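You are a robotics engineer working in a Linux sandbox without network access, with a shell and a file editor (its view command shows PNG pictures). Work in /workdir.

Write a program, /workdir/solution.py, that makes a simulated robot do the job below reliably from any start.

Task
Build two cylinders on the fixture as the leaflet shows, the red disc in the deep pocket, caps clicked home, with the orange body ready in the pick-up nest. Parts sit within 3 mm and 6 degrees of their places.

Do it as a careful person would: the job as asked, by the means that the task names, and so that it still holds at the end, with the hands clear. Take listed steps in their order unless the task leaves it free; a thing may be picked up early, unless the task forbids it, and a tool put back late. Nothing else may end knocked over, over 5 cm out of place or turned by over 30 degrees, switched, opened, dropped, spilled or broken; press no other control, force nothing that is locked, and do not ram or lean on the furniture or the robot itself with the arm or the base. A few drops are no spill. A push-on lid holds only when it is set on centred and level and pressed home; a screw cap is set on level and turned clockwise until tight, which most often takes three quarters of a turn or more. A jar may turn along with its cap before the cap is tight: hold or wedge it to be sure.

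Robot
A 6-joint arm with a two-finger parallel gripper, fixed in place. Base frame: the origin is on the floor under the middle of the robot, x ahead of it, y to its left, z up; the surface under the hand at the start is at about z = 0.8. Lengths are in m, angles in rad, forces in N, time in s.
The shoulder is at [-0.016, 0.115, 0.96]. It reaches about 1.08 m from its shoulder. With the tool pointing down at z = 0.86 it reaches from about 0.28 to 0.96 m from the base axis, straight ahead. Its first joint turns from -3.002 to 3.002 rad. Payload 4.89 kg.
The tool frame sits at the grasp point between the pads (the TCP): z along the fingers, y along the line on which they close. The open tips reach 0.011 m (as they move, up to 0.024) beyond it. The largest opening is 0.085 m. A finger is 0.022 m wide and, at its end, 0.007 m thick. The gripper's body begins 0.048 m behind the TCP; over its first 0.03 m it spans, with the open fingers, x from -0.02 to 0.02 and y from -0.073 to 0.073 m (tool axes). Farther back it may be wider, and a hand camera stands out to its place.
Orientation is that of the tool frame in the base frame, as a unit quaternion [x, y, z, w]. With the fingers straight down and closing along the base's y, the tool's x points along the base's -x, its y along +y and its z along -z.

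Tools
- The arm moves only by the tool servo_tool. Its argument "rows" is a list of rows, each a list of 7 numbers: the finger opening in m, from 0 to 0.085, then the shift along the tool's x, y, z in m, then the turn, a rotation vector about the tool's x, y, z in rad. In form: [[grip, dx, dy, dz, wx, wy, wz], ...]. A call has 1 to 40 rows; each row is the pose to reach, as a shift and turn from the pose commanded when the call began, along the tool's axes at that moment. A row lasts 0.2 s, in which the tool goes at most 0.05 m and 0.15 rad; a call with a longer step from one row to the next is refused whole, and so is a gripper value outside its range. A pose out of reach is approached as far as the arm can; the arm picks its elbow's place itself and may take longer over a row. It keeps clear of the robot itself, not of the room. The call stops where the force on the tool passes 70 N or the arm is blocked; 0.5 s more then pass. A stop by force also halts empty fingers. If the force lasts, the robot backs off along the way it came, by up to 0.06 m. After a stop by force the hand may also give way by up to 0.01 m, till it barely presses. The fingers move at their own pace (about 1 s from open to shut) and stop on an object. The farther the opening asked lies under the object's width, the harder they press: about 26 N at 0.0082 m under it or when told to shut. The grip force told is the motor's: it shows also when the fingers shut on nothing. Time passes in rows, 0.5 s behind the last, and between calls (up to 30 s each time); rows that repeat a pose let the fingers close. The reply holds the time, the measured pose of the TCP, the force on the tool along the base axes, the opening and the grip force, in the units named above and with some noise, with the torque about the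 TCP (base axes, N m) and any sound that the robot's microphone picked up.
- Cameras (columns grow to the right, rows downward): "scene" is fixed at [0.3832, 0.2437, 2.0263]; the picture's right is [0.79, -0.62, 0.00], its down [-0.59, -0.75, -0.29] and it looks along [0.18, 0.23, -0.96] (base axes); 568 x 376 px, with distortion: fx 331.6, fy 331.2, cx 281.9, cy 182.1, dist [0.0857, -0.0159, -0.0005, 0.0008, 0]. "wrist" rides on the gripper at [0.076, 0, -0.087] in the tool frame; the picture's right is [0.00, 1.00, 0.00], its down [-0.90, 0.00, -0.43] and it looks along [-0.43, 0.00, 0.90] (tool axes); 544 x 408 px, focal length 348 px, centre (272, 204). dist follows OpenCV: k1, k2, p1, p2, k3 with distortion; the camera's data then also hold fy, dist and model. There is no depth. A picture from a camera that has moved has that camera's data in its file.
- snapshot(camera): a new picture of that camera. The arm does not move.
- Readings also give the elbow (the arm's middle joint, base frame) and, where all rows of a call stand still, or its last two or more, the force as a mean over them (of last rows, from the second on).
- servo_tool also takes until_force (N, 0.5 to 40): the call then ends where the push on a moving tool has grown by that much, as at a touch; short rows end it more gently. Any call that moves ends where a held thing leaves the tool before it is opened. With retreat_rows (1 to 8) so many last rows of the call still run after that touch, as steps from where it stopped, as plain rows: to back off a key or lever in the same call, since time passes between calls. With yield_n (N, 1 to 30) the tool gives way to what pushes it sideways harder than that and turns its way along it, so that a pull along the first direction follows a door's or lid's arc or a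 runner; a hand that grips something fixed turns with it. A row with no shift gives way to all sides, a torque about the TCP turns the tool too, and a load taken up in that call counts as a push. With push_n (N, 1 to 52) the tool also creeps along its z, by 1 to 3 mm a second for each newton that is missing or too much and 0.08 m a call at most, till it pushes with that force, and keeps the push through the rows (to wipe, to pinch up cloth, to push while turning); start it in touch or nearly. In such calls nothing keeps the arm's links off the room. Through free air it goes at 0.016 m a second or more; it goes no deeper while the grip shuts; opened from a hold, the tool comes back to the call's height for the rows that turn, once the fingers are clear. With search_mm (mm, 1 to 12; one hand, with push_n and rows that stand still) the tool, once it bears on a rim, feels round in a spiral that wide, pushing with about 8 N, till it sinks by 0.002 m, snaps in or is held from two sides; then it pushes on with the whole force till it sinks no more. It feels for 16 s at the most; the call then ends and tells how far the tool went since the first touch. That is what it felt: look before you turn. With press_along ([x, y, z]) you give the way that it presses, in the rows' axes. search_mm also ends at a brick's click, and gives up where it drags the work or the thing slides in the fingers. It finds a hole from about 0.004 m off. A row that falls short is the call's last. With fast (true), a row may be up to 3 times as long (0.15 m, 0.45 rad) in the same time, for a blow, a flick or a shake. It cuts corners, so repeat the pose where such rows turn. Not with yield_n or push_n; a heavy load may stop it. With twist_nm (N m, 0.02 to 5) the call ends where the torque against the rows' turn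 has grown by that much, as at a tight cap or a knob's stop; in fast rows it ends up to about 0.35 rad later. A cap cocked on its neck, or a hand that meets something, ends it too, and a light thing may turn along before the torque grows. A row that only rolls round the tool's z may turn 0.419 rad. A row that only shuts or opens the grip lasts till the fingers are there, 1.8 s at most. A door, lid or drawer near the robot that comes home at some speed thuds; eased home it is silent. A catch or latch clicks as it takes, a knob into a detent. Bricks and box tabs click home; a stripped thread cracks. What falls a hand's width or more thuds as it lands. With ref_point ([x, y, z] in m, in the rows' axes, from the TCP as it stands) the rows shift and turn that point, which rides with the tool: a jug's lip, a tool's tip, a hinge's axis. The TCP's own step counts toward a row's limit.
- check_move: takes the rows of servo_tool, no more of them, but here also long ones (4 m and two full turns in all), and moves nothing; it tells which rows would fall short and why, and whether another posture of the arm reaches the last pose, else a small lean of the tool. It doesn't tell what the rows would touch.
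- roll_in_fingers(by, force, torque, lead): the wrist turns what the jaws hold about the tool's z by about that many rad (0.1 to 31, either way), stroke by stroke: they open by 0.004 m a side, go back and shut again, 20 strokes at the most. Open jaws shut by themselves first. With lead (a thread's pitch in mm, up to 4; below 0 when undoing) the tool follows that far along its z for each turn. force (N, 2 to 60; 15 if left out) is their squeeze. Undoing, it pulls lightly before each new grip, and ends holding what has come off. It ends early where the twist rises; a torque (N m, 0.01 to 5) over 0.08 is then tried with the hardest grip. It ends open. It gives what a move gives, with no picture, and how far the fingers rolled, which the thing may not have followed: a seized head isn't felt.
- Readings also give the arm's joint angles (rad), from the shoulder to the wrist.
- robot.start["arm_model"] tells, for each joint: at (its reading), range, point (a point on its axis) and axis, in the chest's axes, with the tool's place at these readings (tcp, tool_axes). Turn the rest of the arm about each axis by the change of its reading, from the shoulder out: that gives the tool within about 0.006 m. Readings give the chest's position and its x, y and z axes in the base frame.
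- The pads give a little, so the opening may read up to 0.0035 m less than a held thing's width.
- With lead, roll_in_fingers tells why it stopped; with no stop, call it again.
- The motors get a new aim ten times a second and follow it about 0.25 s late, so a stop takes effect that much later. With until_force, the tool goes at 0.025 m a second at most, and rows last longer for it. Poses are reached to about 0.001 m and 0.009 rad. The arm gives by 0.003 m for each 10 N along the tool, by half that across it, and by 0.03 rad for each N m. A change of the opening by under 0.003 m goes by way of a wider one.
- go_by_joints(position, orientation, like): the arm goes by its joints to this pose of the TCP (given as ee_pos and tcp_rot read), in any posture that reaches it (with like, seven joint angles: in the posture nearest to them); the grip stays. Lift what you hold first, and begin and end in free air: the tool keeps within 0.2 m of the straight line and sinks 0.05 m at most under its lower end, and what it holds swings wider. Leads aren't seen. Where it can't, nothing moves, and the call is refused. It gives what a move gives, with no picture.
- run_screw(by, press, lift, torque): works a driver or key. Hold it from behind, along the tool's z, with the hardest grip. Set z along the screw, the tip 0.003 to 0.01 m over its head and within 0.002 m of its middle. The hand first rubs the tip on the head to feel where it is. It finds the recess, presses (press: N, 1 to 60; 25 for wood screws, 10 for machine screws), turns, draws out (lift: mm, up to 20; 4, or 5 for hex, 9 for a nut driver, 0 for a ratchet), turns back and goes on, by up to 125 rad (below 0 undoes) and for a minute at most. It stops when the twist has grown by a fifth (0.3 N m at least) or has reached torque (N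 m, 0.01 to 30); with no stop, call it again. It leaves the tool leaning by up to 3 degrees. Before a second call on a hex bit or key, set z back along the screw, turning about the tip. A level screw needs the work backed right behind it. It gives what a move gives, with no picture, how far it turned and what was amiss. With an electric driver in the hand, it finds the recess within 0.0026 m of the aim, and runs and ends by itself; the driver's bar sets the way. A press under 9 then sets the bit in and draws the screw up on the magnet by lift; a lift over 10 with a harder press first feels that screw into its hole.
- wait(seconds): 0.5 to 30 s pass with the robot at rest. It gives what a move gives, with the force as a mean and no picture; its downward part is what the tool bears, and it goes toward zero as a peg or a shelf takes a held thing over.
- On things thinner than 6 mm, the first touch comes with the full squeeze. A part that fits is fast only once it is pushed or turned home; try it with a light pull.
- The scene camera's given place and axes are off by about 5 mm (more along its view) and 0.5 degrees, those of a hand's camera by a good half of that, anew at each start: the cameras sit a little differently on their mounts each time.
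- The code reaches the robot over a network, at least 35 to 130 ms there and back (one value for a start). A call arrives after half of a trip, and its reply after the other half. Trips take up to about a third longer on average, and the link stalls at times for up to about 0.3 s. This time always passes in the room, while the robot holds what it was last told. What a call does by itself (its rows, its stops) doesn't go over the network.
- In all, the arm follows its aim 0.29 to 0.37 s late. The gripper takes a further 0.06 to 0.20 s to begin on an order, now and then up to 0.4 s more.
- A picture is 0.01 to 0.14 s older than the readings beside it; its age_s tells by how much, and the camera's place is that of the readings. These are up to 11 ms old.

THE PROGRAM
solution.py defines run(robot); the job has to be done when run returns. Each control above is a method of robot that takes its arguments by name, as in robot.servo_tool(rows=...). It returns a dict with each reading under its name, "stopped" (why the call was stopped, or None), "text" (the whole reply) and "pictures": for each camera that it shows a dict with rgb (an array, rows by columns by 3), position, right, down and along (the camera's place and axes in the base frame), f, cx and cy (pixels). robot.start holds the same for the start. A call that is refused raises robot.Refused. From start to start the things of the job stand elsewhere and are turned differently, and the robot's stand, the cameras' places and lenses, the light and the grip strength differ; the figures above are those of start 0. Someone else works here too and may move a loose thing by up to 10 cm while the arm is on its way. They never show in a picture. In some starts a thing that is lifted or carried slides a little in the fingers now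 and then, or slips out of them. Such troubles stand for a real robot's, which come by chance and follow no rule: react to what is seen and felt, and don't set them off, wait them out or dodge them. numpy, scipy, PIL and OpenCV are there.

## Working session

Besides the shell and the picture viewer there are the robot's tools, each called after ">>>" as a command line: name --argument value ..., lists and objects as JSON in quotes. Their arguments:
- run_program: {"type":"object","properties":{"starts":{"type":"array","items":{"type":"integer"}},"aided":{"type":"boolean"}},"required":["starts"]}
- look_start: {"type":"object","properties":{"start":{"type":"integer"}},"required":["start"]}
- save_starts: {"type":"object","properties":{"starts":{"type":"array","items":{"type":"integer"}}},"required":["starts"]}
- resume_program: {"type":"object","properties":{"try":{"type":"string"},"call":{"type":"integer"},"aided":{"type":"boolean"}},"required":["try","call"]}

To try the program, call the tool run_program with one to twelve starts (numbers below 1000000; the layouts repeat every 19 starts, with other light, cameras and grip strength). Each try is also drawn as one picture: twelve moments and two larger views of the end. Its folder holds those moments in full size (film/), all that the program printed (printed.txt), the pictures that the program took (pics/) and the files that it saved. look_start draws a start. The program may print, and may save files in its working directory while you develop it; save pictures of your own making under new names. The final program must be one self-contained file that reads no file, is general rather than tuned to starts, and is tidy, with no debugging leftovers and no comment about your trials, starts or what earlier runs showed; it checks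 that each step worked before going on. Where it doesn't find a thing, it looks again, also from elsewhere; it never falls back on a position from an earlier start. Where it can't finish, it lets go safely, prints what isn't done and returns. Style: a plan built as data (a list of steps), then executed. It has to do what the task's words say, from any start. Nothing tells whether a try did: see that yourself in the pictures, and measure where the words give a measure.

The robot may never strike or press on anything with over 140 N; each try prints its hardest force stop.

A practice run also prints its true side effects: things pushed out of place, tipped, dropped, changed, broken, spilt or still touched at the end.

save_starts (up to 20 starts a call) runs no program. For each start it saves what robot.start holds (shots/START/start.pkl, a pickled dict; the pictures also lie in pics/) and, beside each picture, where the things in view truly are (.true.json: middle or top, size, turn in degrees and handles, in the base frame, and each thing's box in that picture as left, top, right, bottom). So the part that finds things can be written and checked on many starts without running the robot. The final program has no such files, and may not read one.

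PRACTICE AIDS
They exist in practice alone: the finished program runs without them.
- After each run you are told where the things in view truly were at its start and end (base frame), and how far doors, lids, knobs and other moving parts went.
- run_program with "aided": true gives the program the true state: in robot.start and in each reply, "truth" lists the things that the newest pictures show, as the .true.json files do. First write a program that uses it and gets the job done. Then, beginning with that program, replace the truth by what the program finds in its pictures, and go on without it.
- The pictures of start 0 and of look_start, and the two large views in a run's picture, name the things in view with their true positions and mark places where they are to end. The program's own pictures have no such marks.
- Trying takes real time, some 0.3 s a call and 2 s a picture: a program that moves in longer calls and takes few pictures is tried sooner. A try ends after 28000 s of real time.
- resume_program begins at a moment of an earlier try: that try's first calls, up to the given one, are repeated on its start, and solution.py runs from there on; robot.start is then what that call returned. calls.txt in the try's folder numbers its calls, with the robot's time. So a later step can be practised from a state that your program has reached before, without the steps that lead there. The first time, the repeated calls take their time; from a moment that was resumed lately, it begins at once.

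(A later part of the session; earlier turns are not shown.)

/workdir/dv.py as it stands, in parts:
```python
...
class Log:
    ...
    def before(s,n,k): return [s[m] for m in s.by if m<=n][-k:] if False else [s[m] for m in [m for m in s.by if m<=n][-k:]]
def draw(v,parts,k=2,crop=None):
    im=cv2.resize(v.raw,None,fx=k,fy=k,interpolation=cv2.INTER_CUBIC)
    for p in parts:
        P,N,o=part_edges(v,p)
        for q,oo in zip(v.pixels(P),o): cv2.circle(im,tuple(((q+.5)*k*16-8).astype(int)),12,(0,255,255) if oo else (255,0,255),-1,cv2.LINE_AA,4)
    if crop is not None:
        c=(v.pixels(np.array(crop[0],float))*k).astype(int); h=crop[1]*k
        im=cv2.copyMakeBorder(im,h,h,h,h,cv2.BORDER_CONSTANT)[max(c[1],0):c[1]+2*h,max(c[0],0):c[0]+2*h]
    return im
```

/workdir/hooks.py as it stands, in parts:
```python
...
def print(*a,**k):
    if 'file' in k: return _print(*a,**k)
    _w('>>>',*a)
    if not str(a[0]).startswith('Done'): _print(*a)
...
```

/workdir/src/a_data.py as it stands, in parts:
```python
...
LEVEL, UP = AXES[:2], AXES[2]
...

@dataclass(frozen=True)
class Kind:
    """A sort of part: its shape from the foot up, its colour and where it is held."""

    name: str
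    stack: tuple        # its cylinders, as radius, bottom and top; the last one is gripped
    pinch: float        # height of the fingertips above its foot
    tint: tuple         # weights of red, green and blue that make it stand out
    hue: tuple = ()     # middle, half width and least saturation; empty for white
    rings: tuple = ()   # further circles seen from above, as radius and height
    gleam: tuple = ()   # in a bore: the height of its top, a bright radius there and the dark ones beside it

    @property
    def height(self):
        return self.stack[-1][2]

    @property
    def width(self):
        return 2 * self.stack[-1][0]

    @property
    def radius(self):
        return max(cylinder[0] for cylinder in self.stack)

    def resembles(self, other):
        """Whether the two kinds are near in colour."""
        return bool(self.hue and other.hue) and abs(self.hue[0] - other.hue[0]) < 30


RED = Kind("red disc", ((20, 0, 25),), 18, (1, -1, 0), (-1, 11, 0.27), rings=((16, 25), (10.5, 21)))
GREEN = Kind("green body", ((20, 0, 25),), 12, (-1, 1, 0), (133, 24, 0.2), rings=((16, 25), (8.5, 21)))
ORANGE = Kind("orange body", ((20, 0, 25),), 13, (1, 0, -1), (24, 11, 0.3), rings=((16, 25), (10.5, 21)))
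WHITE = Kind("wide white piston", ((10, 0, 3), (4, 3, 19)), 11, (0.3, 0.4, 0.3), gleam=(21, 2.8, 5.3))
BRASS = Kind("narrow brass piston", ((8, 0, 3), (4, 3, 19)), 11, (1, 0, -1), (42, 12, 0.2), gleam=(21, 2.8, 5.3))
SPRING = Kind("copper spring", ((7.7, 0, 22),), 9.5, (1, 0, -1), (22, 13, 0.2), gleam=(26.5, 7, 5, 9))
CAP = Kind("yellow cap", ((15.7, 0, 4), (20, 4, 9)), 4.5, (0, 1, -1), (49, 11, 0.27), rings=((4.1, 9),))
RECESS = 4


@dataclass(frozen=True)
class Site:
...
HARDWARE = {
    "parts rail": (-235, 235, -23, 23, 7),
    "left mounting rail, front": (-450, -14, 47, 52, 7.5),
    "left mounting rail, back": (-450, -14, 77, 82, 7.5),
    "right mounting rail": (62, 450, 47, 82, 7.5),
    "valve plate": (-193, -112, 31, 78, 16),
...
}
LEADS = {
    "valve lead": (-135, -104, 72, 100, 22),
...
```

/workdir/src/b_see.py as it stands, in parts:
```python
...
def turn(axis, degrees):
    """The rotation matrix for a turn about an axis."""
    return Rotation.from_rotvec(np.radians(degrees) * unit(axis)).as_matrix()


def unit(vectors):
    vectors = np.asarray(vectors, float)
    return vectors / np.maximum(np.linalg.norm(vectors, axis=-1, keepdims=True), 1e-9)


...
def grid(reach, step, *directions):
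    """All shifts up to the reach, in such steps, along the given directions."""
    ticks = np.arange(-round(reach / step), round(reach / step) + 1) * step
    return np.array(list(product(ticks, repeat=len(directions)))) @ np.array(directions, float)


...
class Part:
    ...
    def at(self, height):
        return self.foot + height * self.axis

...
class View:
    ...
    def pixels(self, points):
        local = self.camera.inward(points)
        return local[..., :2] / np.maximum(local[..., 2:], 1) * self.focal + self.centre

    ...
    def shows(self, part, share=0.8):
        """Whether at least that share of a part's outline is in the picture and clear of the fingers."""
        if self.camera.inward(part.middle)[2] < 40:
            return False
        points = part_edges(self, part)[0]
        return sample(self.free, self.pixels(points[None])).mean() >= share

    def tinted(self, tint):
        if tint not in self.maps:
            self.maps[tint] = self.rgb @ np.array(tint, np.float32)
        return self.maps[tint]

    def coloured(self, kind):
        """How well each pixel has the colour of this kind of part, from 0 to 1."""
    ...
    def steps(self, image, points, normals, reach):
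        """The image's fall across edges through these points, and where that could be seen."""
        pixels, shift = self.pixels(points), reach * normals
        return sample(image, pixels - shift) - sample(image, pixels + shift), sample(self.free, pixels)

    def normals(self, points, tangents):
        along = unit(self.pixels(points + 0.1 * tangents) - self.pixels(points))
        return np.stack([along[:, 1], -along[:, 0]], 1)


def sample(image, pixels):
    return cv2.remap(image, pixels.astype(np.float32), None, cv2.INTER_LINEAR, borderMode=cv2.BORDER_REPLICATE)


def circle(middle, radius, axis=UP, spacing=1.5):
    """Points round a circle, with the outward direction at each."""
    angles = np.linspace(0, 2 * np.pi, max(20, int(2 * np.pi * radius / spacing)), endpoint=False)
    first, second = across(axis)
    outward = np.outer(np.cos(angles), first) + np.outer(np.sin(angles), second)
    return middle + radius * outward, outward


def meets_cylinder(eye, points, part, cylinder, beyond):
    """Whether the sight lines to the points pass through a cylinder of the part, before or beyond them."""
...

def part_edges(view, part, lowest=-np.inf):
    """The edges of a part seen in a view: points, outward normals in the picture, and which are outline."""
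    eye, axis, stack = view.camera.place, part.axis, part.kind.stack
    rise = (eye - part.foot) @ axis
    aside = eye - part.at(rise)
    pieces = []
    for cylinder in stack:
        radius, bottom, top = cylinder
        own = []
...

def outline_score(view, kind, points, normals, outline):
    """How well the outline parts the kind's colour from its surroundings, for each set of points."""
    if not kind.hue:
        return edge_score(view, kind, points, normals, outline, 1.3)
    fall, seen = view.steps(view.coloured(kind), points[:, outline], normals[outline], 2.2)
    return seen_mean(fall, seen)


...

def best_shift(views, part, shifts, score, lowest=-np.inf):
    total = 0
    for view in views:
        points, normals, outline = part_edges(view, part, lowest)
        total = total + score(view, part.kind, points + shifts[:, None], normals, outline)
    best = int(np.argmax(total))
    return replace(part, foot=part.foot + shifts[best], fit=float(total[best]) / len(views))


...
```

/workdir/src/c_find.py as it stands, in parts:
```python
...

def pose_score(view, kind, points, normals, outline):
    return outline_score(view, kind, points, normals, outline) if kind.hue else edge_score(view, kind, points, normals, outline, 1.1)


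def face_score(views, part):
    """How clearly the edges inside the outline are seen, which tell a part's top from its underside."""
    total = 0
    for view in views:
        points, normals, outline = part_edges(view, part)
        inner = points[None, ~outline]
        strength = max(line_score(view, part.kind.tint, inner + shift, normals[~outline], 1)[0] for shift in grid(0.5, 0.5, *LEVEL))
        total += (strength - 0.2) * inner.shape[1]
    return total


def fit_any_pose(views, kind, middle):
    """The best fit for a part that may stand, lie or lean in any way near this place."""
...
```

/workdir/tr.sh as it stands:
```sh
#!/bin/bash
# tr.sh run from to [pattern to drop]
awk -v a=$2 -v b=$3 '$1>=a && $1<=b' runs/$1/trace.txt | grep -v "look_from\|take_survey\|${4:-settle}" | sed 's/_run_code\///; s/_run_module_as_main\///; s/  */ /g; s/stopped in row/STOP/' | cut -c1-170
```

```bash
cd /workdir && for s in 10 15; do echo == $s; grep "fit_any_pose\|DROP\|likely_places\|>>>" runs/015_start$s/trace.txt | head -24 | cut -c1-200; done
```

```text
== 10
62 >>> Done: red disc to the deep pocket.
74 DROP at [-75.  165.   82.6] None
74 >>> Trouble: DROP wide white piston at [-75.  165.   82.6].
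93     likely_places -> [[-70.1 154.5  20. ] [-54.1 202.5  32. ] [-34.1 210.5   4. ] [-62.1 174.5  52. ] [-42.1 174.5  12. ]] 
99     fit_any_pose -> <wide w [-70.78, 154.34, 0.0] ax [-0.03, 0.0, 1.0] fit 0.43> (4s)
105     fit_any_pose -> <wide w [-49.22, 216.45, 32.49] ax [-0.0, -0.99, -0.13] fit 0.30> (3s)
111     fit_any_pose -> <wide w [-39.01, 204.46, 0.08] ax [0.34, 0.15, -0.93] fit 0.33> (4s)
117     fit_any_pose -> <wide w [-70.72, 163.91, 43.38] ax [0.0, 1.0, 0.0] fit 0.31> (3s)
123     fit_any_pose -> <wide w [-49.12, 165.63, 22.62] ax [-0.07, 1.0, -0.05] fit 0.36> (3s)
146     likely_places -> [[-72.  152.5  24. ] [-56.  200.5  32. ] [-44.  168.5  40. ] [-36.  208.5   4. ] [-120.   204.5   36. ]] 
152     fit_any_pose -> <wide w [-124.25, 220.73, 29.67] ax [-0.03, -0.99, -0.1] fit 0.29> (4s)
158     fit_any_pose -> <wide w [-94.56, 0.82, 3.31] ax [0.03, -0.22, 0.97] fit 0.51> (4s)
158 >>> The wide white piston has fallen over and is stood up again.
165 >>> Trouble: the fingers didn't close on the wide white piston as expected.
181     likely_places -> [[-98.3  -5.3  12. ] [-58.3 138.7  52. ] [45.7 30.7 44. ]] 
187     fit_any_pose -> <wide w [-93.81, 0.54, 4.9] ax [0.08, 0.23, -0.97] fit 0.69> (4s)
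187 >>> The wide white piston has fallen over and is stood up again.
187 >>> Trouble: the fingers can't get at the wide white piston.
203     likely_places -> [[-97.1  -5.2  12. ] [-69.1 142.8  36. ] [-53.1 142.8  68. ] [-85.1  66.8   4. ] [-33.1  66.8   4. ]] 
209     fit_any_pose -> <wide w [-94.88, 0.49, 4.6] ax [-0.05, 0.28, -0.96] fit 0.70> (4s)
209 >>> The wide white piston has fallen over and is stood up again.
209 >>> Trouble: the fingers can't get at the wide white piston.
225     likely_places -> [[-99.4  -4.8  12. ] [-67.4 143.2  36. ]] 
231     fit_any_pose -> <wide w [-94.88, 0.34, 5.33] ax [-0.08, 0.21, -0.98] fit 0.69> (4s)
== 15
65 >>> Done: red disc to the deep pocket.
83 DROP at [-75.  165.   83.3] None
83 >>> Trouble: DROP wide white piston at [-75.  165.   83.3].
102     likely_places -> [[-229.9  208.2   48. ] [-77.9 152.2  20. ] [-217.9  220.2    4. ] [-121.9  208.2   32. ] [-193.9  256.2   16. ]] 
108     fit_any_pose -> <wide w [-237.93, 223.92, 42.76] ax [0.73, -0.58, -0.36] fit 0.37> (4s)
114     fit_any_pose -> <wide w [-76.75, 152.62, 0.56] ax  fit 0.43> (3s)
120     fit_any_pose -> <wide w [-212.05, 234.51, 13.01] ax [-0.51, -0.81, -0.28] fit 0.35> (4s)
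126     fit_any_pose -> <wide w [-118.94, 221.3, 20.44] ax [0.03, -1.0, -0.03] fit 0.35> (3s)
132     fit_any_pose -> <wide w [-204.87, 271.49, 23.56] ax [0.01, -0.95, -0.3] fit 0.33> (4s)
155     likely_places -> [[-232.   210.2   44. ] [-216.   218.2    4. ] [-92.   -1.8  16. ] [-124.   206.2   32. ] [-76.  154.2  20. ]] 
161     fit_any_pose -> <wide w [-92.69, -0.01, 5.01] ax [-0.03, -0.03, 1.0] fit 0.58> (3s)
167     fit_any_pose -> <wide w [-92.83, -0.13, 4.94] ax [-0.02, -0.03, 1.0] fit 0.57> (4s)
172 >>> Trouble: the fingers didn't close on the wide white piston as expected.
188     likely_places -> [[-92.8  -4.1  12. ] [-20.8  67.9   4. ] [-80.8   3.9  44. ] [-68.8 139.9  48. ] [-28.8  55.9  36. ]] 
194     fit_any_pose -> <wide w [-92.84, -0.11, 7.41] ax [0.0, 0.08, -1.0] fit 0.84> (4s)
194 >>> The wide white piston has fallen over and is stood up again.
199 >>> Trouble: the fingers touched something above the wide white piston.
215     likely_places -> [[-92.8  -3.4  12. ] [-68.8 140.6  48. ] [-88.8  20.6  40. ] [-28.8  76.6  32. ]] 
221     fit_any_pose -> <wide w [-92.9, -0.12, 7.98] ax [0.03, 0.05, -1.0] fit 0.85> (3s)
221 >>> The wide white piston has fallen over and is stood up again.
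226 >>> Trouble: the fingers touched something above the wide white piston.
242     likely_places -> [[-88.7  -3.6  16. ] [-68.7 140.4  48. ] [35.3 92.4 64. ] [-28.7  76.4  32. ]] 
248     fit_any_pose -> <wide w [-92.92, 0.05, 7.5] ax [-0.0, 0.03, -1.0] fit 0.84> (4s)
248 >>> The wide white piston has fallen over and is stood up again.
```

```bash
cd /workdir && ./tr.sh 015_start15 156 200 "settle\|travel/_go" | cut -c1-200; grep "look examine" runs/015_start15/trace.txt | head -30 | cut -c1-160
cat > t21.py <<'E'
exec(open('dv.py').read())
it=[]
for run,n,c in (('015_start15',114,(-76,152,5)),('015_start10',99,(-71,154,5)),('015_start15',161,(-93,0,7)),('015_start15',194,(-93,0,7)),('015_start13',108,(-65,121,38))):
    L=Log(run)
    for v in L.before(n,3):
        it.append(draw(v,[],3,crop=(c,55)))
print(open('lg.py').read()[:1500])
rows=[np.hstack(it[i:i+3]) for i in range(0,15,3)]
cv2.imwrite('o.png',np.vstack(rows)[...,::-1])
E
python t21.py
```

```text
161 fit_any_pose -> <wide w [-92.69, -0.01, 5.01] ax [-0.03, -0.03, 1.0] fit 0.58> (3s)
161 refine <wide w [-92.84, -0.06, 4.8] ax fit 0.57>
161 examine -> <wide w [-92.84, -0.06, 4.8] ax fit 0.57> (4s)
167 fit_any_pose -> <wide w [-92.83, -0.13, 4.94] ax [-0.02, -0.03, 1.0] fit 0.57> (4s)
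167 refine <wide w [-92.8, -0.18, 4.64] ax fit 0.56>
167 examine -> <wide w [-92.8, -0.18, 4.64] ax fit 0.56> (4s)
167 locate -> <wide w [-92.84, -0.06, 4.8] ax fit 0.57> (27s)
167 plan_grasp -> <grasp [-92.8 -0.1 39.8] [0. 0.] op 24 w 8 sure True cost -2.1> 
169 look _perform2/pick/confirm [-93.2 0.4 55.8] | copper s [-142. -0. 13.3] t0
170 pick/lower/shift t 318.9 [-93.4 0.4 40.7] [-0. 0.1] F [-0.1 -0.2 0. ] w 23.9 
171 _perform2/pick/grip t 321.1 [-93.4 0.4 40.8] [-0. 0.1] F [-0.1 0.1 0.1] w 0.1 
172 _perform2/pick/grip t 323.1 [-93.4 0.4 40.7] [-0. 0.1] F [-0. 0. -0.1] w 23.7 
172 >>> Trouble: the fingers didn't close on the wide white piston as expected.
188 likely_places -> [[-92.8 -4.1 12. ] [-20.8 67.9 4. ] [-80.8 3.9 44. ] [-68.8 139.9 48. ] [-28.8 55.9 36. ]] 
194 fit_any_pose -> <wide w [-92.84, -0.11, 7.41] ax [0.0, 0.08, -1.0] fit 0.84> (4s)
194 examine -> <wide w [-92.84, -0.11, 7.41] ax [0.0, 0.08, -1.0] fit 0.84> (4s)
194 locate -> <wide w [-92.84, -0.11, 7.41] ax [0.0, 0.08, -1.0] fit 0.84> (4s)
194 >>> The wide white piston has fallen over and is stood up again.
194 plan_grasp -> <grasp [-92.8 0.6 25.2] [-30. 0.] op 32 w 20 sure False cost 16.8> 
198 look _perform2/pick/confirm [-92.9 0.8 39.4] | copper s [-142. -0. 13.3] t0
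199 pick/lower/shift t 382.4 [-92.9 2.6 30.7] [-29.9 0. ] F [-0.7 0.1 1.6] w 31.9 STOP 5: the force on 
199 >>> Trouble: the fingers touched something above the wide white piston.
104 look examine/inspect/look_from [-230.7  209.4  131.8]
106 look examine/inspect/look_from [-229.9  208.5  133.7]
108 look examine/inspect/look_from [-230.2  208.7  133.5]
110 look examine/inspect/look_from [-77.  151.5 125. ] | wide whi [-76.2 153.    9.3] t0 | red disc [-97.6 192.5  26.3] t0
112 look examine/inspect/look_from [-78.2 151.6 125.1] | wide whi [-76.2 153.    9.3] t0 | red disc [-97.6 192.5  26.3] t0
114 look examine/inspect/look_from [-77.  151.9 125.9] | wide whi [-76.2 153.    9.3] t0 | red disc [-97.6 192.5  26.3] t0
116 look examine/inspect/look_from [-217.7  208.6  124.5]
118 look examine/inspect/look_from [-218.7  210.7  125.8]
120 look examine/inspect/look_from [-217.9  211.6  125. ]
122 look examine/inspect/look_from [-122.4  208.   124.1] | red disc [-97.6 192.5  26.3] t0
124 look examine/inspect/look_from [-122.9  208.9  125.2] | red disc [-97.6 192.5  26.3] t0
126 look examine/inspect/look_from [-121.9  208.8  124.1] | red disc [-97.6 192.5  26.3] t0
128 look examine/inspect/look_from [-192.7  209.9  124.6]
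130 look examine/inspect/look_from [-193.8  209.2  126.2]
132 look examine/inspect/look_from [-193.6  209.5  125. ]
157 look examine/inspect/look_from [-91.9  -0.6 125.2]
159 look examine/inspect/look_from [-91.7  -1.8 126.3]
161 look examine/inspect/look_from [-93.   -1.6 126. ] | copper s [-142.    -0.    13.3] t0
163 look examine/inspect/look_from [-93.7  -0.  125.2] | copper s [-142.    -0.    13.3] t0
165 look examine/inspect/look_from [-93.1   1.  125.3] | copper s [-142.    -0.    13.3] t0
167 look examine/inspect/look_from [-93.4   0.1 125.1] | copper s [-142.    -0.    13.3] t0
190 look examine/inspect/look_from [-92.5  -3.7 126. ] | copper s [-142.    -0.    13.3] t0
192 look examine/inspect/look_from [-91.7  -3.1 126. ]
194 look examine/inspect/look_from [-93.2  -3.5 125. ] | copper s [-142.    -0.    13.3] t0
217 look examine/inspect/look_from [-92.   -4.3 124. ]
219 look examine/inspect/look_from [-93.   -3.  123.7] | copper s [-142.    -0.    13.3] t0
221 look examine/inspect/look_from [-92.   -2.3 124.2] | copper s [-142.    -0.    13.3] t0
244 look examine/inspect/look_from [-89.   -2.8 125.7]
246 look examine/inspect/look_from [-88.8  -2.7 126. ]
248 look examine/inspect/look_from [-88.8  -2.2 124.9]
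import pickle, numpy as np, cv2, glob
from PIL import Image, ImageDraw
def load(d):
    D=pickle.load(open(f'/workdir/runs/{d}/log.pkl','rb'))
    for p in [l['pic'] for l in D['log']]+list(D.get('start',{}).values()): p['rgb']=cv2.imdecode(p['png'],1)
    return D
def sheet(items,out,cols=4,scale=1.,crop=None):
    ims=[]
    for rgb,t in items:
        a=Image.fromarray(rgb)
        if crop: a=a.crop(crop)
        a=a.resize((int(a.width*scale),int(a.height*scale)),Image.LANCZOS); ImageDraw.Draw(a).text((3,3),str(t),fill=(255,0,255)); ims.append(a)
    w=max(a.width for a in ims);h=max(a.height for a in ims)
    M=Image.new('RGB',(w*cols,h*((len(ims)+cols-1)//cols)))
    for k,a in enumerate(ims): M.paste(a,(w*(k%cols),h*(k//cols)))
    M.save(out)
```

View /workdir/o.png

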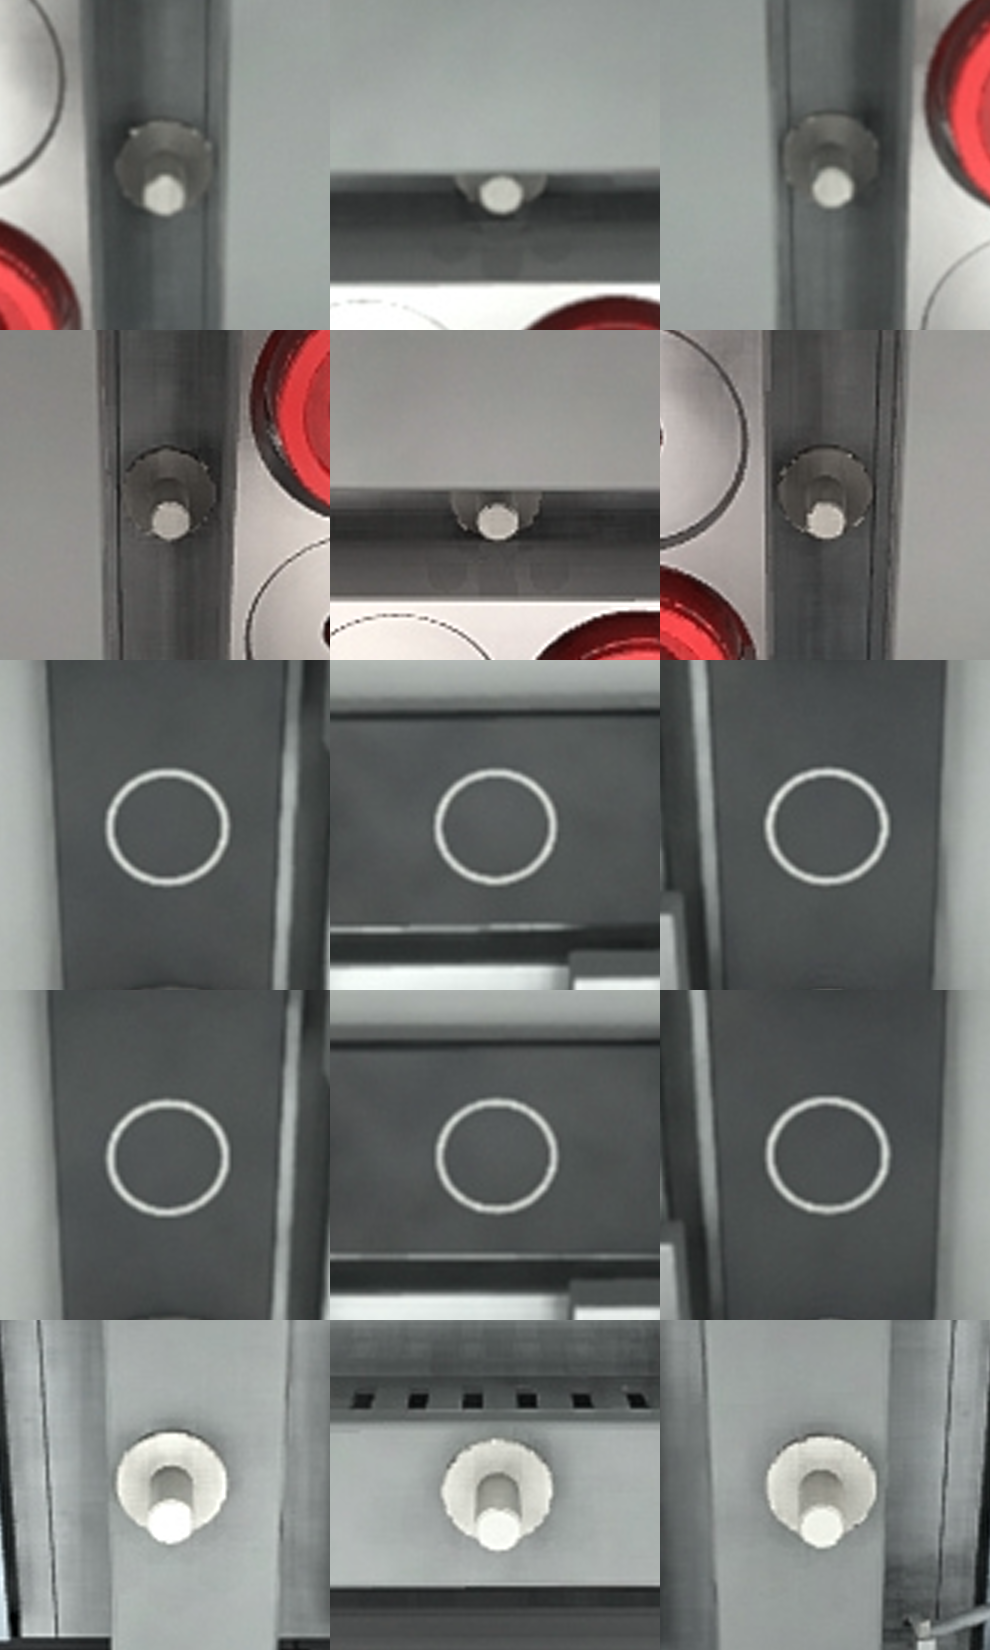

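```bash
cd /workdir && ls runs | cut -c1-3 | uniq -c | tr '\n' ' '; for d in runs/01*; do [ -f $d/trace.txt ] && grep -H "wide whi" $d/trace.txt | grep "look examine\|look .*inspect" | sed 's/.*runs\///; s/\/trace.txt:/ /; s/look.*wide whi//; s/|.*//' | awk '{k=$1; n=$2; $2=""; if($0!=p) print n, $0; p=$0}'; done | cut -c1-100 | head -60; ls *.py | tr '\n' ' '
```

```text
      1 002       1 003       1 004       1 005       1 006       1 007       1 008       1 009       1 010       1 011       6 012       3 013       8 014       4 015 127 013_start0  [-88.6 10. 16.1] t0
151 013_start0  [-97.4 193.2 25.1] t0
196 013_start0  [-98.1 192.4 25.1] t0
130 013_start14  [-93.2 -0.1 16.5] t0
149 013_start14  [-96.7 191.5 25.5] t0
199 013_start14  [-98.1 191.5 25.5] t0
125 013_start5  [-94.8 0.3 16.4] t0
149 013_start5  [-99.3 192. 25.4] t0
244 013_start5  [-98.6 191.2 25.4] t0
280 013_start5  [-97.9 192. 25.4] t0
66 014_start1  [-92.9 0.2 16.7] t0
152 014_start1  [-91.5 0.2 16.7] t0
178 014_start1  [-97.7 191.9 25.7] t0
251 014_start1  [-97.7 193.3 25.7] t0
63 014_start2  [-93.1 0.5 16.2] t0
82 014_start2  [-98.2 192.1 25.2] t0
123 014_start2  [-98.2 193.6 25.2] t0
65 014_start3  [-85.2 -0. 16.3] t0
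83 014_start3  [-98.5 190.9 25.3] t0
65 014_start4  [-93.8 0. 16.4] t0
83 014_start4  [-98.4 192.3 25.4] t0
165 014_start4  [-99.1 193. 25.4] t0
69 014_start6  [-93.9 0.6 16.6] t0
98 014_start6  [-98.8 192.2 25.6] t0
150 014_start6  [-98.1 192.9 25.6] t0
68 014_start7  [-94.1 -0.2 16.6] t0
96 014_start7  [-97.5 192.2 25.6] t0
138 014_start7  [-98.2 192.9 25.6] t0
71 014_start8  [-102. -9.1 16.5] t0
91 014_start8  [-98.5 191.7 25.5] t0
136 014_start8  [-99.2 192.4 25.5] t0
169 014_start8  [-98.5 193.2 25.5] t0
63 014_start9  [-93.8 0.5 16.2] t0
88 014_start9  [-99.7 192.1 25.2] t0
128 014_start9  [-99. 192.8 25.2] t0
64 015_start10  [-94.3 -0.8 16.1] t0
79 015_start10  [-71. 153.3 9.1] t0
556 015_start10  [-70.3 154. 9.1] t0
63 015_start11  [-92.4 -0.2 17. ] t0
90 015_start11  [-70.5 3.4 17. ] t0
111 015_start11  [-97.5 192.1 26. ] t0
73 015_start13  [-107.6 -1.6 16.2] t0
104 015_start13  [-65.4 121.5 44.2] t0
350 015_start13  [-56.9 155.4 7.2] t111
67 015_start15  [-92.5 0.2 16.3] t0
88 015_start15  [-76.2 153. 9.3] t0
ba.py collect.py dev.py drops.py dv.py exp.py explib.py final.py hooks.py lg.py mont.py solution.py sv.py t1.py t10.py t11.py t12.py t13.py t14.py t15.py t16.py t17.py t18.py t19.py t2.py t20.py t21.py t3.py t4.py t5.py t6.py t7.py t8.py t9.py 
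```

```bash
cd /workdir && cat > t22.py <<'E'
exec(open('dv.py').read())
L=Log('015_start13')
for n in L.by:
    if 345<n<360:
        for k,c,t in L[n].truth:
            if k is WHITE: print(n,t)
E
python t22.py | head -3; sed -n 1,60p collect.py | cut -c1-170; ./tr.sh 015_start13 330 420 "settle\|travel/_go" | cut -c1-160 | head -40
```

```text
346 {'name': 'wide white piston', 'centre': [0.794, 0.372, 0.807], 'size': [0.02, 0.02, 0.019], 'yaw': 140.0, 'tilt': 111, 'foot_top_z': [0.792, 0.822]}
348 {'name': 'wide white piston', 'centre': [0.794, 0.372, 0.807], 'size': [0.02, 0.02, 0.019], 'yaw': 140.0, 'tilt': 111, 'foot_top_z': [0.792, 0.822]}
350 {'name': 'wide white piston', 'centre': [0.794, 0.372, 0.807], 'size': [0.02, 0.02, 0.019], 'yaw': 140.0, 'tilt': 111, 'foot_top_z': [0.792, 0.822]}
import numpy as np, pickle, cv2
from scipy.spatial.transform import Rotation as Rot
def rz(d): return Rot.from_euler('z',d,degrees=True).as_matrix()
def tip(w): return 24.1-54.6+np.sqrt(54.6**2-(w/2-7)**2)
def down(yaw,lean=(0,0,0)): return Rot.from_rotvec(np.radians(lean)).as_matrix()@rz(yaw)@np.diag([-1.,1,-1])
class Lost(Exception): pass
class Arm:
    def __init__(s,robot,O):
        s.robot=robot; s.r=robot.start; s.O=O; s.RS=rz(-45); s.g=85; s.aim=s.pose; s.n=0; s.log=[]; s.T={}
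    @property
    def pose(s): return s.RS.T@(np.array(s.r['ee_pos'])*1000-s.O), s.RS.T@Rot.from_quat(s.r['tcp_rot']).as_matrix()
    def rep(s,tag):
        r=s.r
        print(s.n,tag,'t',r['time_s'],'p',s.pose[0].round(1),'F',r.get('mean force') or r['contact_force'],'w',r['width'],r['grasp_force'],(r['stopped'] or '')[:60],[l fo
    def call(s,rows,**kw):
        s.n+=1; s.r=s.robot.servo_tool(rows=rows,**kw)
        if s.r['stopped'] and 'left the tool' in s.r['stopped']:
            s.aim=s.pose; s.rep('LOST'); raise Lost
    def follow(s,poses,pace=35,rest=3,**kw):
        p0,R0=s.aim; p,R=s.aim; rows=[]
        for q,Q in poses:
            q=np.array(q,float); w=Rot.from_matrix(R.T@Q).as_rotvec()
            n=int(max(np.linalg.norm(q-p)/pace,np.linalg.norm(w)/0.13))+1
            for k in range(1,n+1):
                rows.append([s.g/1000,*(R0.T@(p+(q-p)*k/n-p0)/1000),*Rot.from_matrix(R0.T@R@Rot.from_rotvec(w*k/n).as_matrix()).as_rotvec()])
            p,R=q,Q
        s.call(rows+[rows[-1]]*rest,**kw)
        if s.r['stopped']:
            if "row's line" in s.r['stopped']:
                d=(p-p0)/np.linalg.norm(p-p0); s.aim=(p0+d*(d@(s.pose[0]-p0)),R)
            else: s.aim=s.pose
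            return False
        s.aim=(p,R)
        return True
    def go(s,p,yaw,g=None,lean=(0,0,0),**kw):
        if g is not None: s.g=g
        s.follow([(p,down(yaw,lean))],**kw); s.rep(f'go {np.round(p,1)} {yaw}')
    def grip(s,g):
        s.g=g; s.call([[g/1000,0,0,0,0,0,0]]*3); s.rep(f'grip {g}')
    def trim(s,xy,off,tol=.5,n=5):
        h=[]
        for i in range(n+1):
            m,M=s.pose; e=np.array(xy)-(m+M@off)[:2]; h.append(round(float(np.hypot(*e)),2))
            if np.hypot(*e)<tol or i==n: break
            p,R=s.aim; s.follow([(p+.6*np.array([*e,0]),R)],rest=2); s.aim=(p+.3*np.array([*e,0]),R)
        s.rep(f'trim {h} tilt {np.degrees(np.arccos(-s.pose[1][2,2])):.2f}')
    def lower(s,d,f,step=1.):
        p,R=s.aim; ok=s.follow([(p-[0,0,d],R)],pace=step,rest=2,until_force=f); s.rep(f'lower {d:.1f}'); return not ok
    def snap(s,tag,cam='wrist'):
        s.n+=1; r=s.robot.snapshot(camera=cam); p=dict(r['pictures'][cam]); p['png']=cv2.imencode('.png',p.pop('rgb'),[cv2.IMWRITE_PNG_COMPRESSION,3])[1]
        s.log.append(dict(n=s.n,tag=tag,cam=cam,pic=p,r={k:v for k,v in s.r.items() if k not in('text','truth','pictures')},truth=r.get('truth'),pose=s.pose))
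        return r.get('truth') or []
    def st(s,t): return s.RS.T@(np.array(t['centre'])*1000-s.O)
def run(robot):
    np.set_printoptions(suppress=True)
    T=robot.start['truth']
    T=T['things'] if isinstance(T,dict) else T
    O=np.mean([t['centre'] for t in T if t['name'] in('green practice body','orange practice body')],0)*[1000,1000,0]
    A=Arm(robot,O); A.start={c:{**{k:v for k,v in p.items() if k!='rgb'},'png':cv2.imencode('.png',p['rgb'])[1]} for c,p in robot.start['pictures'].items()}
    try: job(A)
334 refine <yellow [-101.8, 192.7, 32.0] ax fit 0.00>
348 likely_places -> [[-75. 155. 36.]] 
354 likely_places -> [[-75. 153. 38.]] 
354 fit_any_pose -> <yellow [-75.18, 152.83, 32.29] ax [0.0, 0.21, 0.98] fit 0.99> (3s)
354 examine -> <yellow [-75.18, 152.83, 32.29] ax [0.0, 0.21, 0.98] fit 0.99> (3s)
354 locate -> <yellow [-75.18, 152.83, 32.29] ax [0.0, 0.21, 0.98] fit 0.99> (3s)
354 >>> The yellow cap has fallen over and is stood up again.
354 plan_grasp -> <grasp [-75.2 153.8 58.7] [-45. 0.] op 52 w 40 sure True cost -1.2> 
360 look _perform2/pick/confirm [-75.2 154.1 74.2] | yellow p [-75.3 154. 37.2] t12 | wide whi [-56.9 155.4 7.2] t111 | copper s [-98. 190.7 30.2] t180 | red di
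361 pick/lower/shift t 661.6 [-74.8 154.8 59.6] [-44.8 0. ] F [-0.3 -0. -0. ] w 52.5 
366 _perform2/pick/grip t 668.8 [-74.8 153.3 58.8] [-44.8 0. ] F [0. 0.1 0.1] w 39.5 
367 _carry/carry/shift t 670.4 [-75.6 152.7 77.7] [-44.8 0. ] foot [-75.6 152.6 51.1] F [ 0. -0.1 -0.1] w 39.5 
368 carry/_go/go t 674.5 [ -59. -116.6 77.7] [-0.1 -0.1] foot [ -59. -116.7 51.1] F [-0.2 -0.1 -0.3] w 39.5 
369 lay_down/_go/go t 676.4 [ -54.8 -116. 48.2] [0. 8.4] foot [ -58.7 -115.9 21.9] F [-0.1 0.1 -0.1] w 39.5 
370 lay_down/lower/shift t 679.1 [ -55.4 -114.8 34.2] [0. 8.4] foot [ -59.3 -114.7 7.9] F [ 0. -0.1 -0.1] w 39.5 
371 lay_down/lower/shift t 681.6 [ -55.5 -116. 27.6] [-0. 8.5] foot [ -59.4 -115.9 1.3] F [-0.2 0.5 -0.1] w 39.5 STOP 9: the force on 
372 _perform2/lay_down/shift t 682.9 [ -55.5 -116. 27.6] [-0. 8.5] foot [ -59.4 -115.9 1.3] F [0.2 0. 0.1] w 39.5 
373 lay_down/release/grip t 684.8 [ -56.1 -115.3 28.8] [0. 8.6] F [ 0.1 -0. -0.1] w 55.7 
374 _perform2/lay_down/shift t 686.9 [ -55.7 -114.8 68.9] [0. 8.6] F [-0.1 0.2 0.1] w 55.7 
381 likely_places -> [[ -59.4 -115.9 5.8]] 
381 fit_any_pose -> <yellow [-59.21, -115.33, -0.55] ax fit 1.00> (2s)
381 refine <yellow [-59.21, -115.33, -0.55] ax fit 1.00>
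381 examine -> <yellow [-59.21, -115.33, -0.55] ax fit 1.00> (2s)
381 locate -> <yellow [-59.21, -115.33, -0.55] ax fit 1.00> (2s)
381 plan_grasp -> <grasp [ -59.2 -115.3 26.5] [0. 0.] op 52 w 40 sure True cost -1.1> 
385 look _perform2/pick/confirm [ -59.7 -115.3 37. ] | yellow p [ -59.4 -116.1 4.2] t0
386 pick/lower/shift t 712.2 [ -58.8 -114.5 26.4] [ 0.2 -0.1] F [-0.1 -0.1 0.2] w 52.7 
390 _perform2/pick/grip t 718.0 [ -59.7 -115.2 27.6] [ 0.2 -0.1] F [ 0.2 -0.1 0.2] w 39.2 
391 _carry/carry/shift t 720.1 [ -60.1 -114.3 77.8] [ 0.2 -0.1] foot [ -59.6 -114.3 49.6] F [-0.2 -0.1 0.2] w 39.2 
392 carry/_go/go t 724.7 [-100.1 190. 77.6] [ 0.2 -0.1] foot [-99.6 189.9 49.4] F [ 0.4 0.4 -0.1] w 39.2 
393 look close/bring/sight_held [-100.1 190. 77.6] | yellow p [-100.1 190. 55.2] t0 inhand [ 0.1 0.1 22.4] | red disc [-98.7 191.4 26.2] t0 inhand [-1.2 1.5 51.
394 bring/_go/go t 726.4 [-101. 190.5 77.7] [ 0.2 -0.1] foot [-100.6 190.5 49.5] F [ 0. -0.1 0.1] w 39.2 
396 enter/lower/shift t 729.8 [-98. 192. 70.4] [ 0.2 -0.1] foot [-97.5 192. 42.2] F [ 0.1 -0.1 0.1] w 39.2 
402 enter/lower/shift t 739.3 [-98.8 191. 64.1] [ 0.2 -0.1] foot [-98.4 191. 35.9] F [-0.6 -0.1 5.3] w 39.2 
403 close/lower/shift t 741.4 [-98.6 191.5 63.9] [ 0.2 -0.2] foot [-98.1 191.6 35.7] F [-1.7 -0.7 11.9] w 39.2 
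404 let_go/release/grip t 743.5 [-98.5 191.7 63.3] [ 0.2 -0.2] F [ 0.1 -0. 0.1] w 47.8 
409 refine <yellow [-98.0, 191.9, 36.1] ax fit 0.91>
411 is_done/press_home/grip t 756.9 [-98.3 191.7 81.9] [ 0.2 -0. ] F [0.1 0.1 0.1] w 0.0 
414 press_home/lower/shift t 764.3 [-98.8 191.3 68.6] [0.2 0. ] F [-0.3 -0.6 1.5] w 0.0 STOP 21: the force o ['heard: snap']
415 is_done/press_home/shift t 765.6 [-98.7 191.6 73.3] [ 0.2 -0. ] F [-0. -0.3 0. ] w 0.0 
```

```bash
cd /workdir && cp -r src src_v15 && python - <<'E'
import re
p='src/b_see.py'; s=open(p).read()

s=s.replace('''        pixels, shift = self.pixels(points), reach * normals
        return sample(image, pixels - shift) - sample(image, pixels + shift), sample(self.free, pixels)
''','''        pixels, shift = self.pixels(points), reach * normals
        return sample(image, pixels - shift) - sample(image, pixels + shift), sample(self.free, pixels) * ~self.screened(points)

    def screened(self, points):
        """Which of the points lie inside or behind the solid hardware."""
        eye, hidden = self.camera.place, False
        for left, right, front, back, top in (HARDWARE[name] for name in SOLIDS):
            share = (eye[2] - top) / np.maximum(eye[2] - points[..., 2], 1)
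            x, y = (eye[axis] + share * (points[..., axis] - eye[axis]) for axis in (0, 1))
            hidden = hidden | ((points[..., 2] < top - 4) & (x > left) & (x < right) & (y > front) & (y < back))
        return hidden
''')
s=s.replace('''def sample(image, pixels):
    return cv2.remap(''','''def sample(image, pixels):
    if not pixels.size:
        return np.zeros(pixels.shape[:-1])
    return cv2.remap(''')

a=s.index('def part_edges'); b=s.index('def best_shift')
new='''@dataclass(frozen=True)
class Edges:
    """Points on the edges of a part, with their outward normals in a picture."""

    points: np.ndarray
    normals: np.ndarray
    outline: np.ndarray     # whether the background lies beyond a point
    piece: np.ndarray       # the cylinder that it belongs to

    def only(self, which):
        return Edges(self.points[..., which, :], self.normals[which], self.outline[which], self.piece[which])

    def shifted(self, shifts):
        return replace(self, points=self.points + shifts[:, None])


def part_edges(view, part, lowest=-np.inf):
    """The edges of a part that face a view, down to the lowest height."""
    eye, axis, stack = view.camera.place, part.axis, part.kind.stack
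    rise = (eye - part.foot) @ axis
    aside = eye - part.at(rise)
    pieces = []
    for index, cylinder in enumerate(stack):
        radius, bottom, top = cylinder
        own = []
        for height, face_seen in ((top, rise > top), (bottom, rise < bottom)):
            points, outward = circle(part.at(height), radius, axis)
            wall_seen = outward @ aside > radius
            seen = wall_seen | face_seen
            own.append((points[seen], np.cross(axis, outward[seen]), outward[seen], (wall_seen != face_seen)[seen]))
        distance = np.linalg.norm(aside)
        if distance > radius:
            spacing = 1.5 * np.linalg.norm(eye - part.foot) / distance
            heights = np.arange(bottom + spacing / 2, top, spacing)
            for side in (1, -1):
                outward = turn(axis, side * np.degrees(np.arccos(radius / distance))) @ unit(aside)
                ones = np.ones((len(heights), 1))
                own.append((part.foot + np.outer(heights, axis) + radius * outward, ones * axis, ones * outward, ones[:, 0] > 0))
        if cylinder is stack[-1] and rise > top:
            for ring, height in part.kind.rings:
                points, outward = circle(part.at(height), ring, axis)
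                own.append((points, np.cross(axis, outward), outward, np.zeros(len(points), bool)))
        points, tangents, outward, outline = (np.concatenate(column) for column in zip(*own))
        seen = points[:, 2] > lowest
        for other in stack:
            if other is not cylinder:
                seen &= ~meets_cylinder(eye, points, part, other, False)
                outline &= ~meets_cylinder(eye, points, part, other, True)
        pieces.append((points[seen], tangents[seen], outward[seen], outline[seen], np.full(seen.sum(), index)))
    points, tangents, outward, outline, piece = (np.concatenate(column) for column in zip(*pieces))
    normals = view.normals(points, tangents)
    normals *= np.sign(((view.pixels(points + outward) - view.pixels(points)) * normals).sum(1, keepdims=True))
    return Edges(points, normals, outline, piece)


def seen_mean(values, seen):
    """The mean over the edge points in sight; it fades where under half of them, or only a few, are."""
    return (values * seen).sum(-1) / np.maximum(seen.sum(-1), max(0.5 * seen.shape[-1], 15))


def outline_score(view, kind, edges):
    """How well the outline parts the kind's colour from its surroundings, for each set of points."""
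    if not kind.hue:
        return edge_score(view, kind, edges, 1.3)
    edges = edges.only(edges.outline)
    return seen_mean(*view.steps(view.coloured(kind), edges.points, edges.normals, 2.2))


def line_score(view, tint, points, normals, reach, weights=1):
    """How much more the tint changes across the edges than along them, for each set of points."""
    fall, seen = view.steps(view.tinted(tint), points, normals, reach)
    along = view.steps(view.tinted(tint), points, normals[:, ::-1] * (1, -1), reach)[0]
    value = np.where(fall < 0, weights, 1) * (np.abs(fall) - np.abs(along))
    return seen_mean(value / (np.abs(value) + 8), seen)


def edge_score(view, kind, edges, reach=0.8):
    """How sharply the kind's tint changes across its edges, for each set of points.

    A white part has no colour to go by, so each of its cylinders has to show.
    """
    if not kind.hue:
        pieces = [edges.only(edges.piece == index) for index in range(len(kind.stack))]
        scores = [line_score(view, kind.tint, own.points, own.normals, reach, np.where(own.outline, 0.6, 1)) for own in pieces]
        return (np.mean(scores, 0) + np.min(scores, 0)) / 2
    fall, seen = view.steps(view.tinted(kind.tint), edges.points, edges.normals, reach)
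    value = np.where(edges.outline, fall, 0.7 * np.abs(fall))
    return seen_mean(value / np.sqrt(np.abs(value) + 10), seen)


'''
s=s[:a]+new+s[b:]
s=s.replace('''    total = 0
    for view in views:
        points, normals, outline = part_edges(view, part, lowest)
        total = total + score(view, part.kind, points + shifts[:, None], normals, outline)
''','''    total = sum(score(view, part.kind, part_edges(view, part, lowest).shifted(shifts)) for view in views)
''')
s=s.replace("points = part_edges(self, part)[0]","points = part_edges(self, part).points")
open(p,'w').write(s)

p='src/c_find.py'; s=open(p).read()
s=s.replace('''def pose_score(view, kind, points, normals, outline):
    return outline_score(view, kind, points, normals, outline) if kind.hue else edge_score(view, kind, points, normals, outline, 1.1)


''','')
s=s.replace('pose_score','outline_score')
s=s.replace('''        points, normals, outline = part_edges(view, part)
        inner = points[None, ~outline]
        strength = max(line_score(view, part.kind.tint, inner + shift, normals[~outline], 1)[0] for shift in grid(0.5, 0.5, *LEVEL))
        total += (strength - 0.2) * inner.shape[1]
''','''        edges = part_edges(view, part)
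        inner = edges.only(~edges.outline).shifted(grid(0.5, 0.5, *LEVEL))
        total += (line_score(view, part.kind.tint, inner.points, inner.normals, 1).max() - 0.2) * len(inner.normals)
''')
open(p,'w').write(s)
p='src/a_data.py'; s=open(p).read()
s=s.replace('''LEADS = {''','''SOLIDS = ("parts rail", "duct", "fixture")
LEADS = {''')
open(p,'w').write(s)
p='dv.py'; s=open(p).read()
s=s.replace("P,N,o=part_edges(v,p)","E_=part_edges(v,p); P,o=E_.points,E_.outline")
open(p,'w').write(s)
E
cat > t23.py <<'E'
exec(open('dv.py').read())
def F(x): return f"{np.round(x.foot,1).tolist()} ax {np.round(x.axis,2).tolist()} fit {x.fit:.2f}"
cases=[('015_start15',114,(-77.9,152.2,20)),('015_start10',99,(-70.1,154.5,20)),('015_start13',108,(-64,123.3,36)),('015_start15',161,(-92,-1.8,16)),('015_start15',194,(-92.8,-4.1,12)),('015_start10',187,(-98.3,-5.3,12)),
('015_start15',108,(-229.9,208.2,48)),('015_start15',120,(-217.9,220.2,4)),('015_start15',126,(-121.9,208,32)),('015_start10',105,(-54.1,202.5,32)),('015_start10',123,(-42.1,174.5,12)),('015_start13',354,(-57,155,12))]
LL={}
for run,n,c in cases:
    L=LL.setdefault(run,None) or Log(run); LL[run]=L
    vs=L.before(n,3); t=time.time()
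    p=fit_any_pose(vs,WHITE,np.array(c,float))
    print(run,n,F(p),[(np.round(c,1),t['tilt']) for k,c,t in vs[0].truth if k is WHITE],round(time.time()-t,1))
E
python t23.py
```

```text
015_start15 114 [-77.0, 137.5, 26.0] ax [0.0, 0.89, -0.45] fit 0.45 [(array([-76.2, 153. ,   9.3]), 0)] 5.5
015_start10 99 [-70.8, 154.4, 0.2] ax [0.0, -0.03, 1.0] fit 0.47 [(array([-71. , 153.3,   9.1]), 0)] 5.5
015_start13 108 [-65.3, 121.8, 34.9] ax [0.0, 0.0, 1.0] fit 0.73 [(array([-65.4, 121.5,  44.2]), 0)] 4.9
015_start15 161 [-92.7, -3.6, 14.8] ax [-0.08, 0.74, -0.67] fit 0.38 [(array([-76.2, 153. ,   9.3]), 0)] 4.9
015_start15 194 [-92.8, -3.6, 15.2] ax [-0.04, 0.74, -0.67] fit 0.37 [(array([-76.2, 153. ,   9.3]), 0)] 5.1
015_start10 187 [-94.6, -4.1, 14.0] ax [-0.01, 0.74, -0.67] fit 0.37 [(array([-71. , 153.3,   9.1]), 0)] 5.3
015_start15 108 [-245.2, 215.9, 39.7] ax [0.76, -0.57, -0.31] fit 0.22 [(array([-76.2, 153. ,   9.3]), 0)] 5.4
015_start15 120 [-221.7, 227.2, 11.5] ax [0.61, 0.35, -0.71] fit 0.20 [(array([-76.2, 153. ,   9.3]), 0)] 5.0
015_start15 126 [-112.8, 207.0, 22.2] ax [-0.67, 0.74, 0.1] fit 0.35 [(array([-76.2, 153. ,   9.3]), 0)] 5.0
015_start10 105 [-52.7, 215.5, 23.7] ax [0.1, -0.99, 0.0] fit 0.50 [(array([-71. , 153.3,   9.1]), 0)] 5.4
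015_start10 123 [-35.7, 162.2, 17.6] ax [0.0, 1.0, 0.0] fit 0.23 [(array([-71. , 153.3,   9.1]), 0)] 4.9
015_start13 354 [-46.7, 171.1, 23.2] ax [-0.16, -0.92, -0.35] fit 0.25 [(array([-56.9, 155.4,   7.2]), 111)] 5.3
```

```bash
cd /workdir && cat > t24.py <<'E'
exec(open('dv.py').read())
it=[]
for run,n,c in (('015_start15',114,(-76,152,5)),('015_start10',99,(-71,154,5)),('015_start15',161,(-93,0,7)),('015_start13',108,(-65,121,38)),('015_start13',354,(-57,155,7)),('014_start8',71,(-102,-9,12)),('014_start3',65,(-85,0,12)),('014_start7',68,(-94,0,12))):
    L=Log(run)
    v=L.before(n,3)[-1]
    g=cv2.GaussianBlur(v.rgb,(0,0),1.2)
    w=((g[...,0]+g[...,1])/2-g[...,2])/(g.mean(2)+10)
    a=draw(v,[],2,crop=(c,90))
    v.raw=np.repeat(np.clip(128+w*1000,0,255).astype(np.uint8)[...,None],3,2)
    it.append(np.vstack([a,draw(v,[],2,crop=(c,90))]))
cv2.imwrite('o.png',np.vstack([np.hstack(it[:4]),np.hstack(it[4:])])[...,::-1])
E
python t24.py
```

```text
(no output)
```

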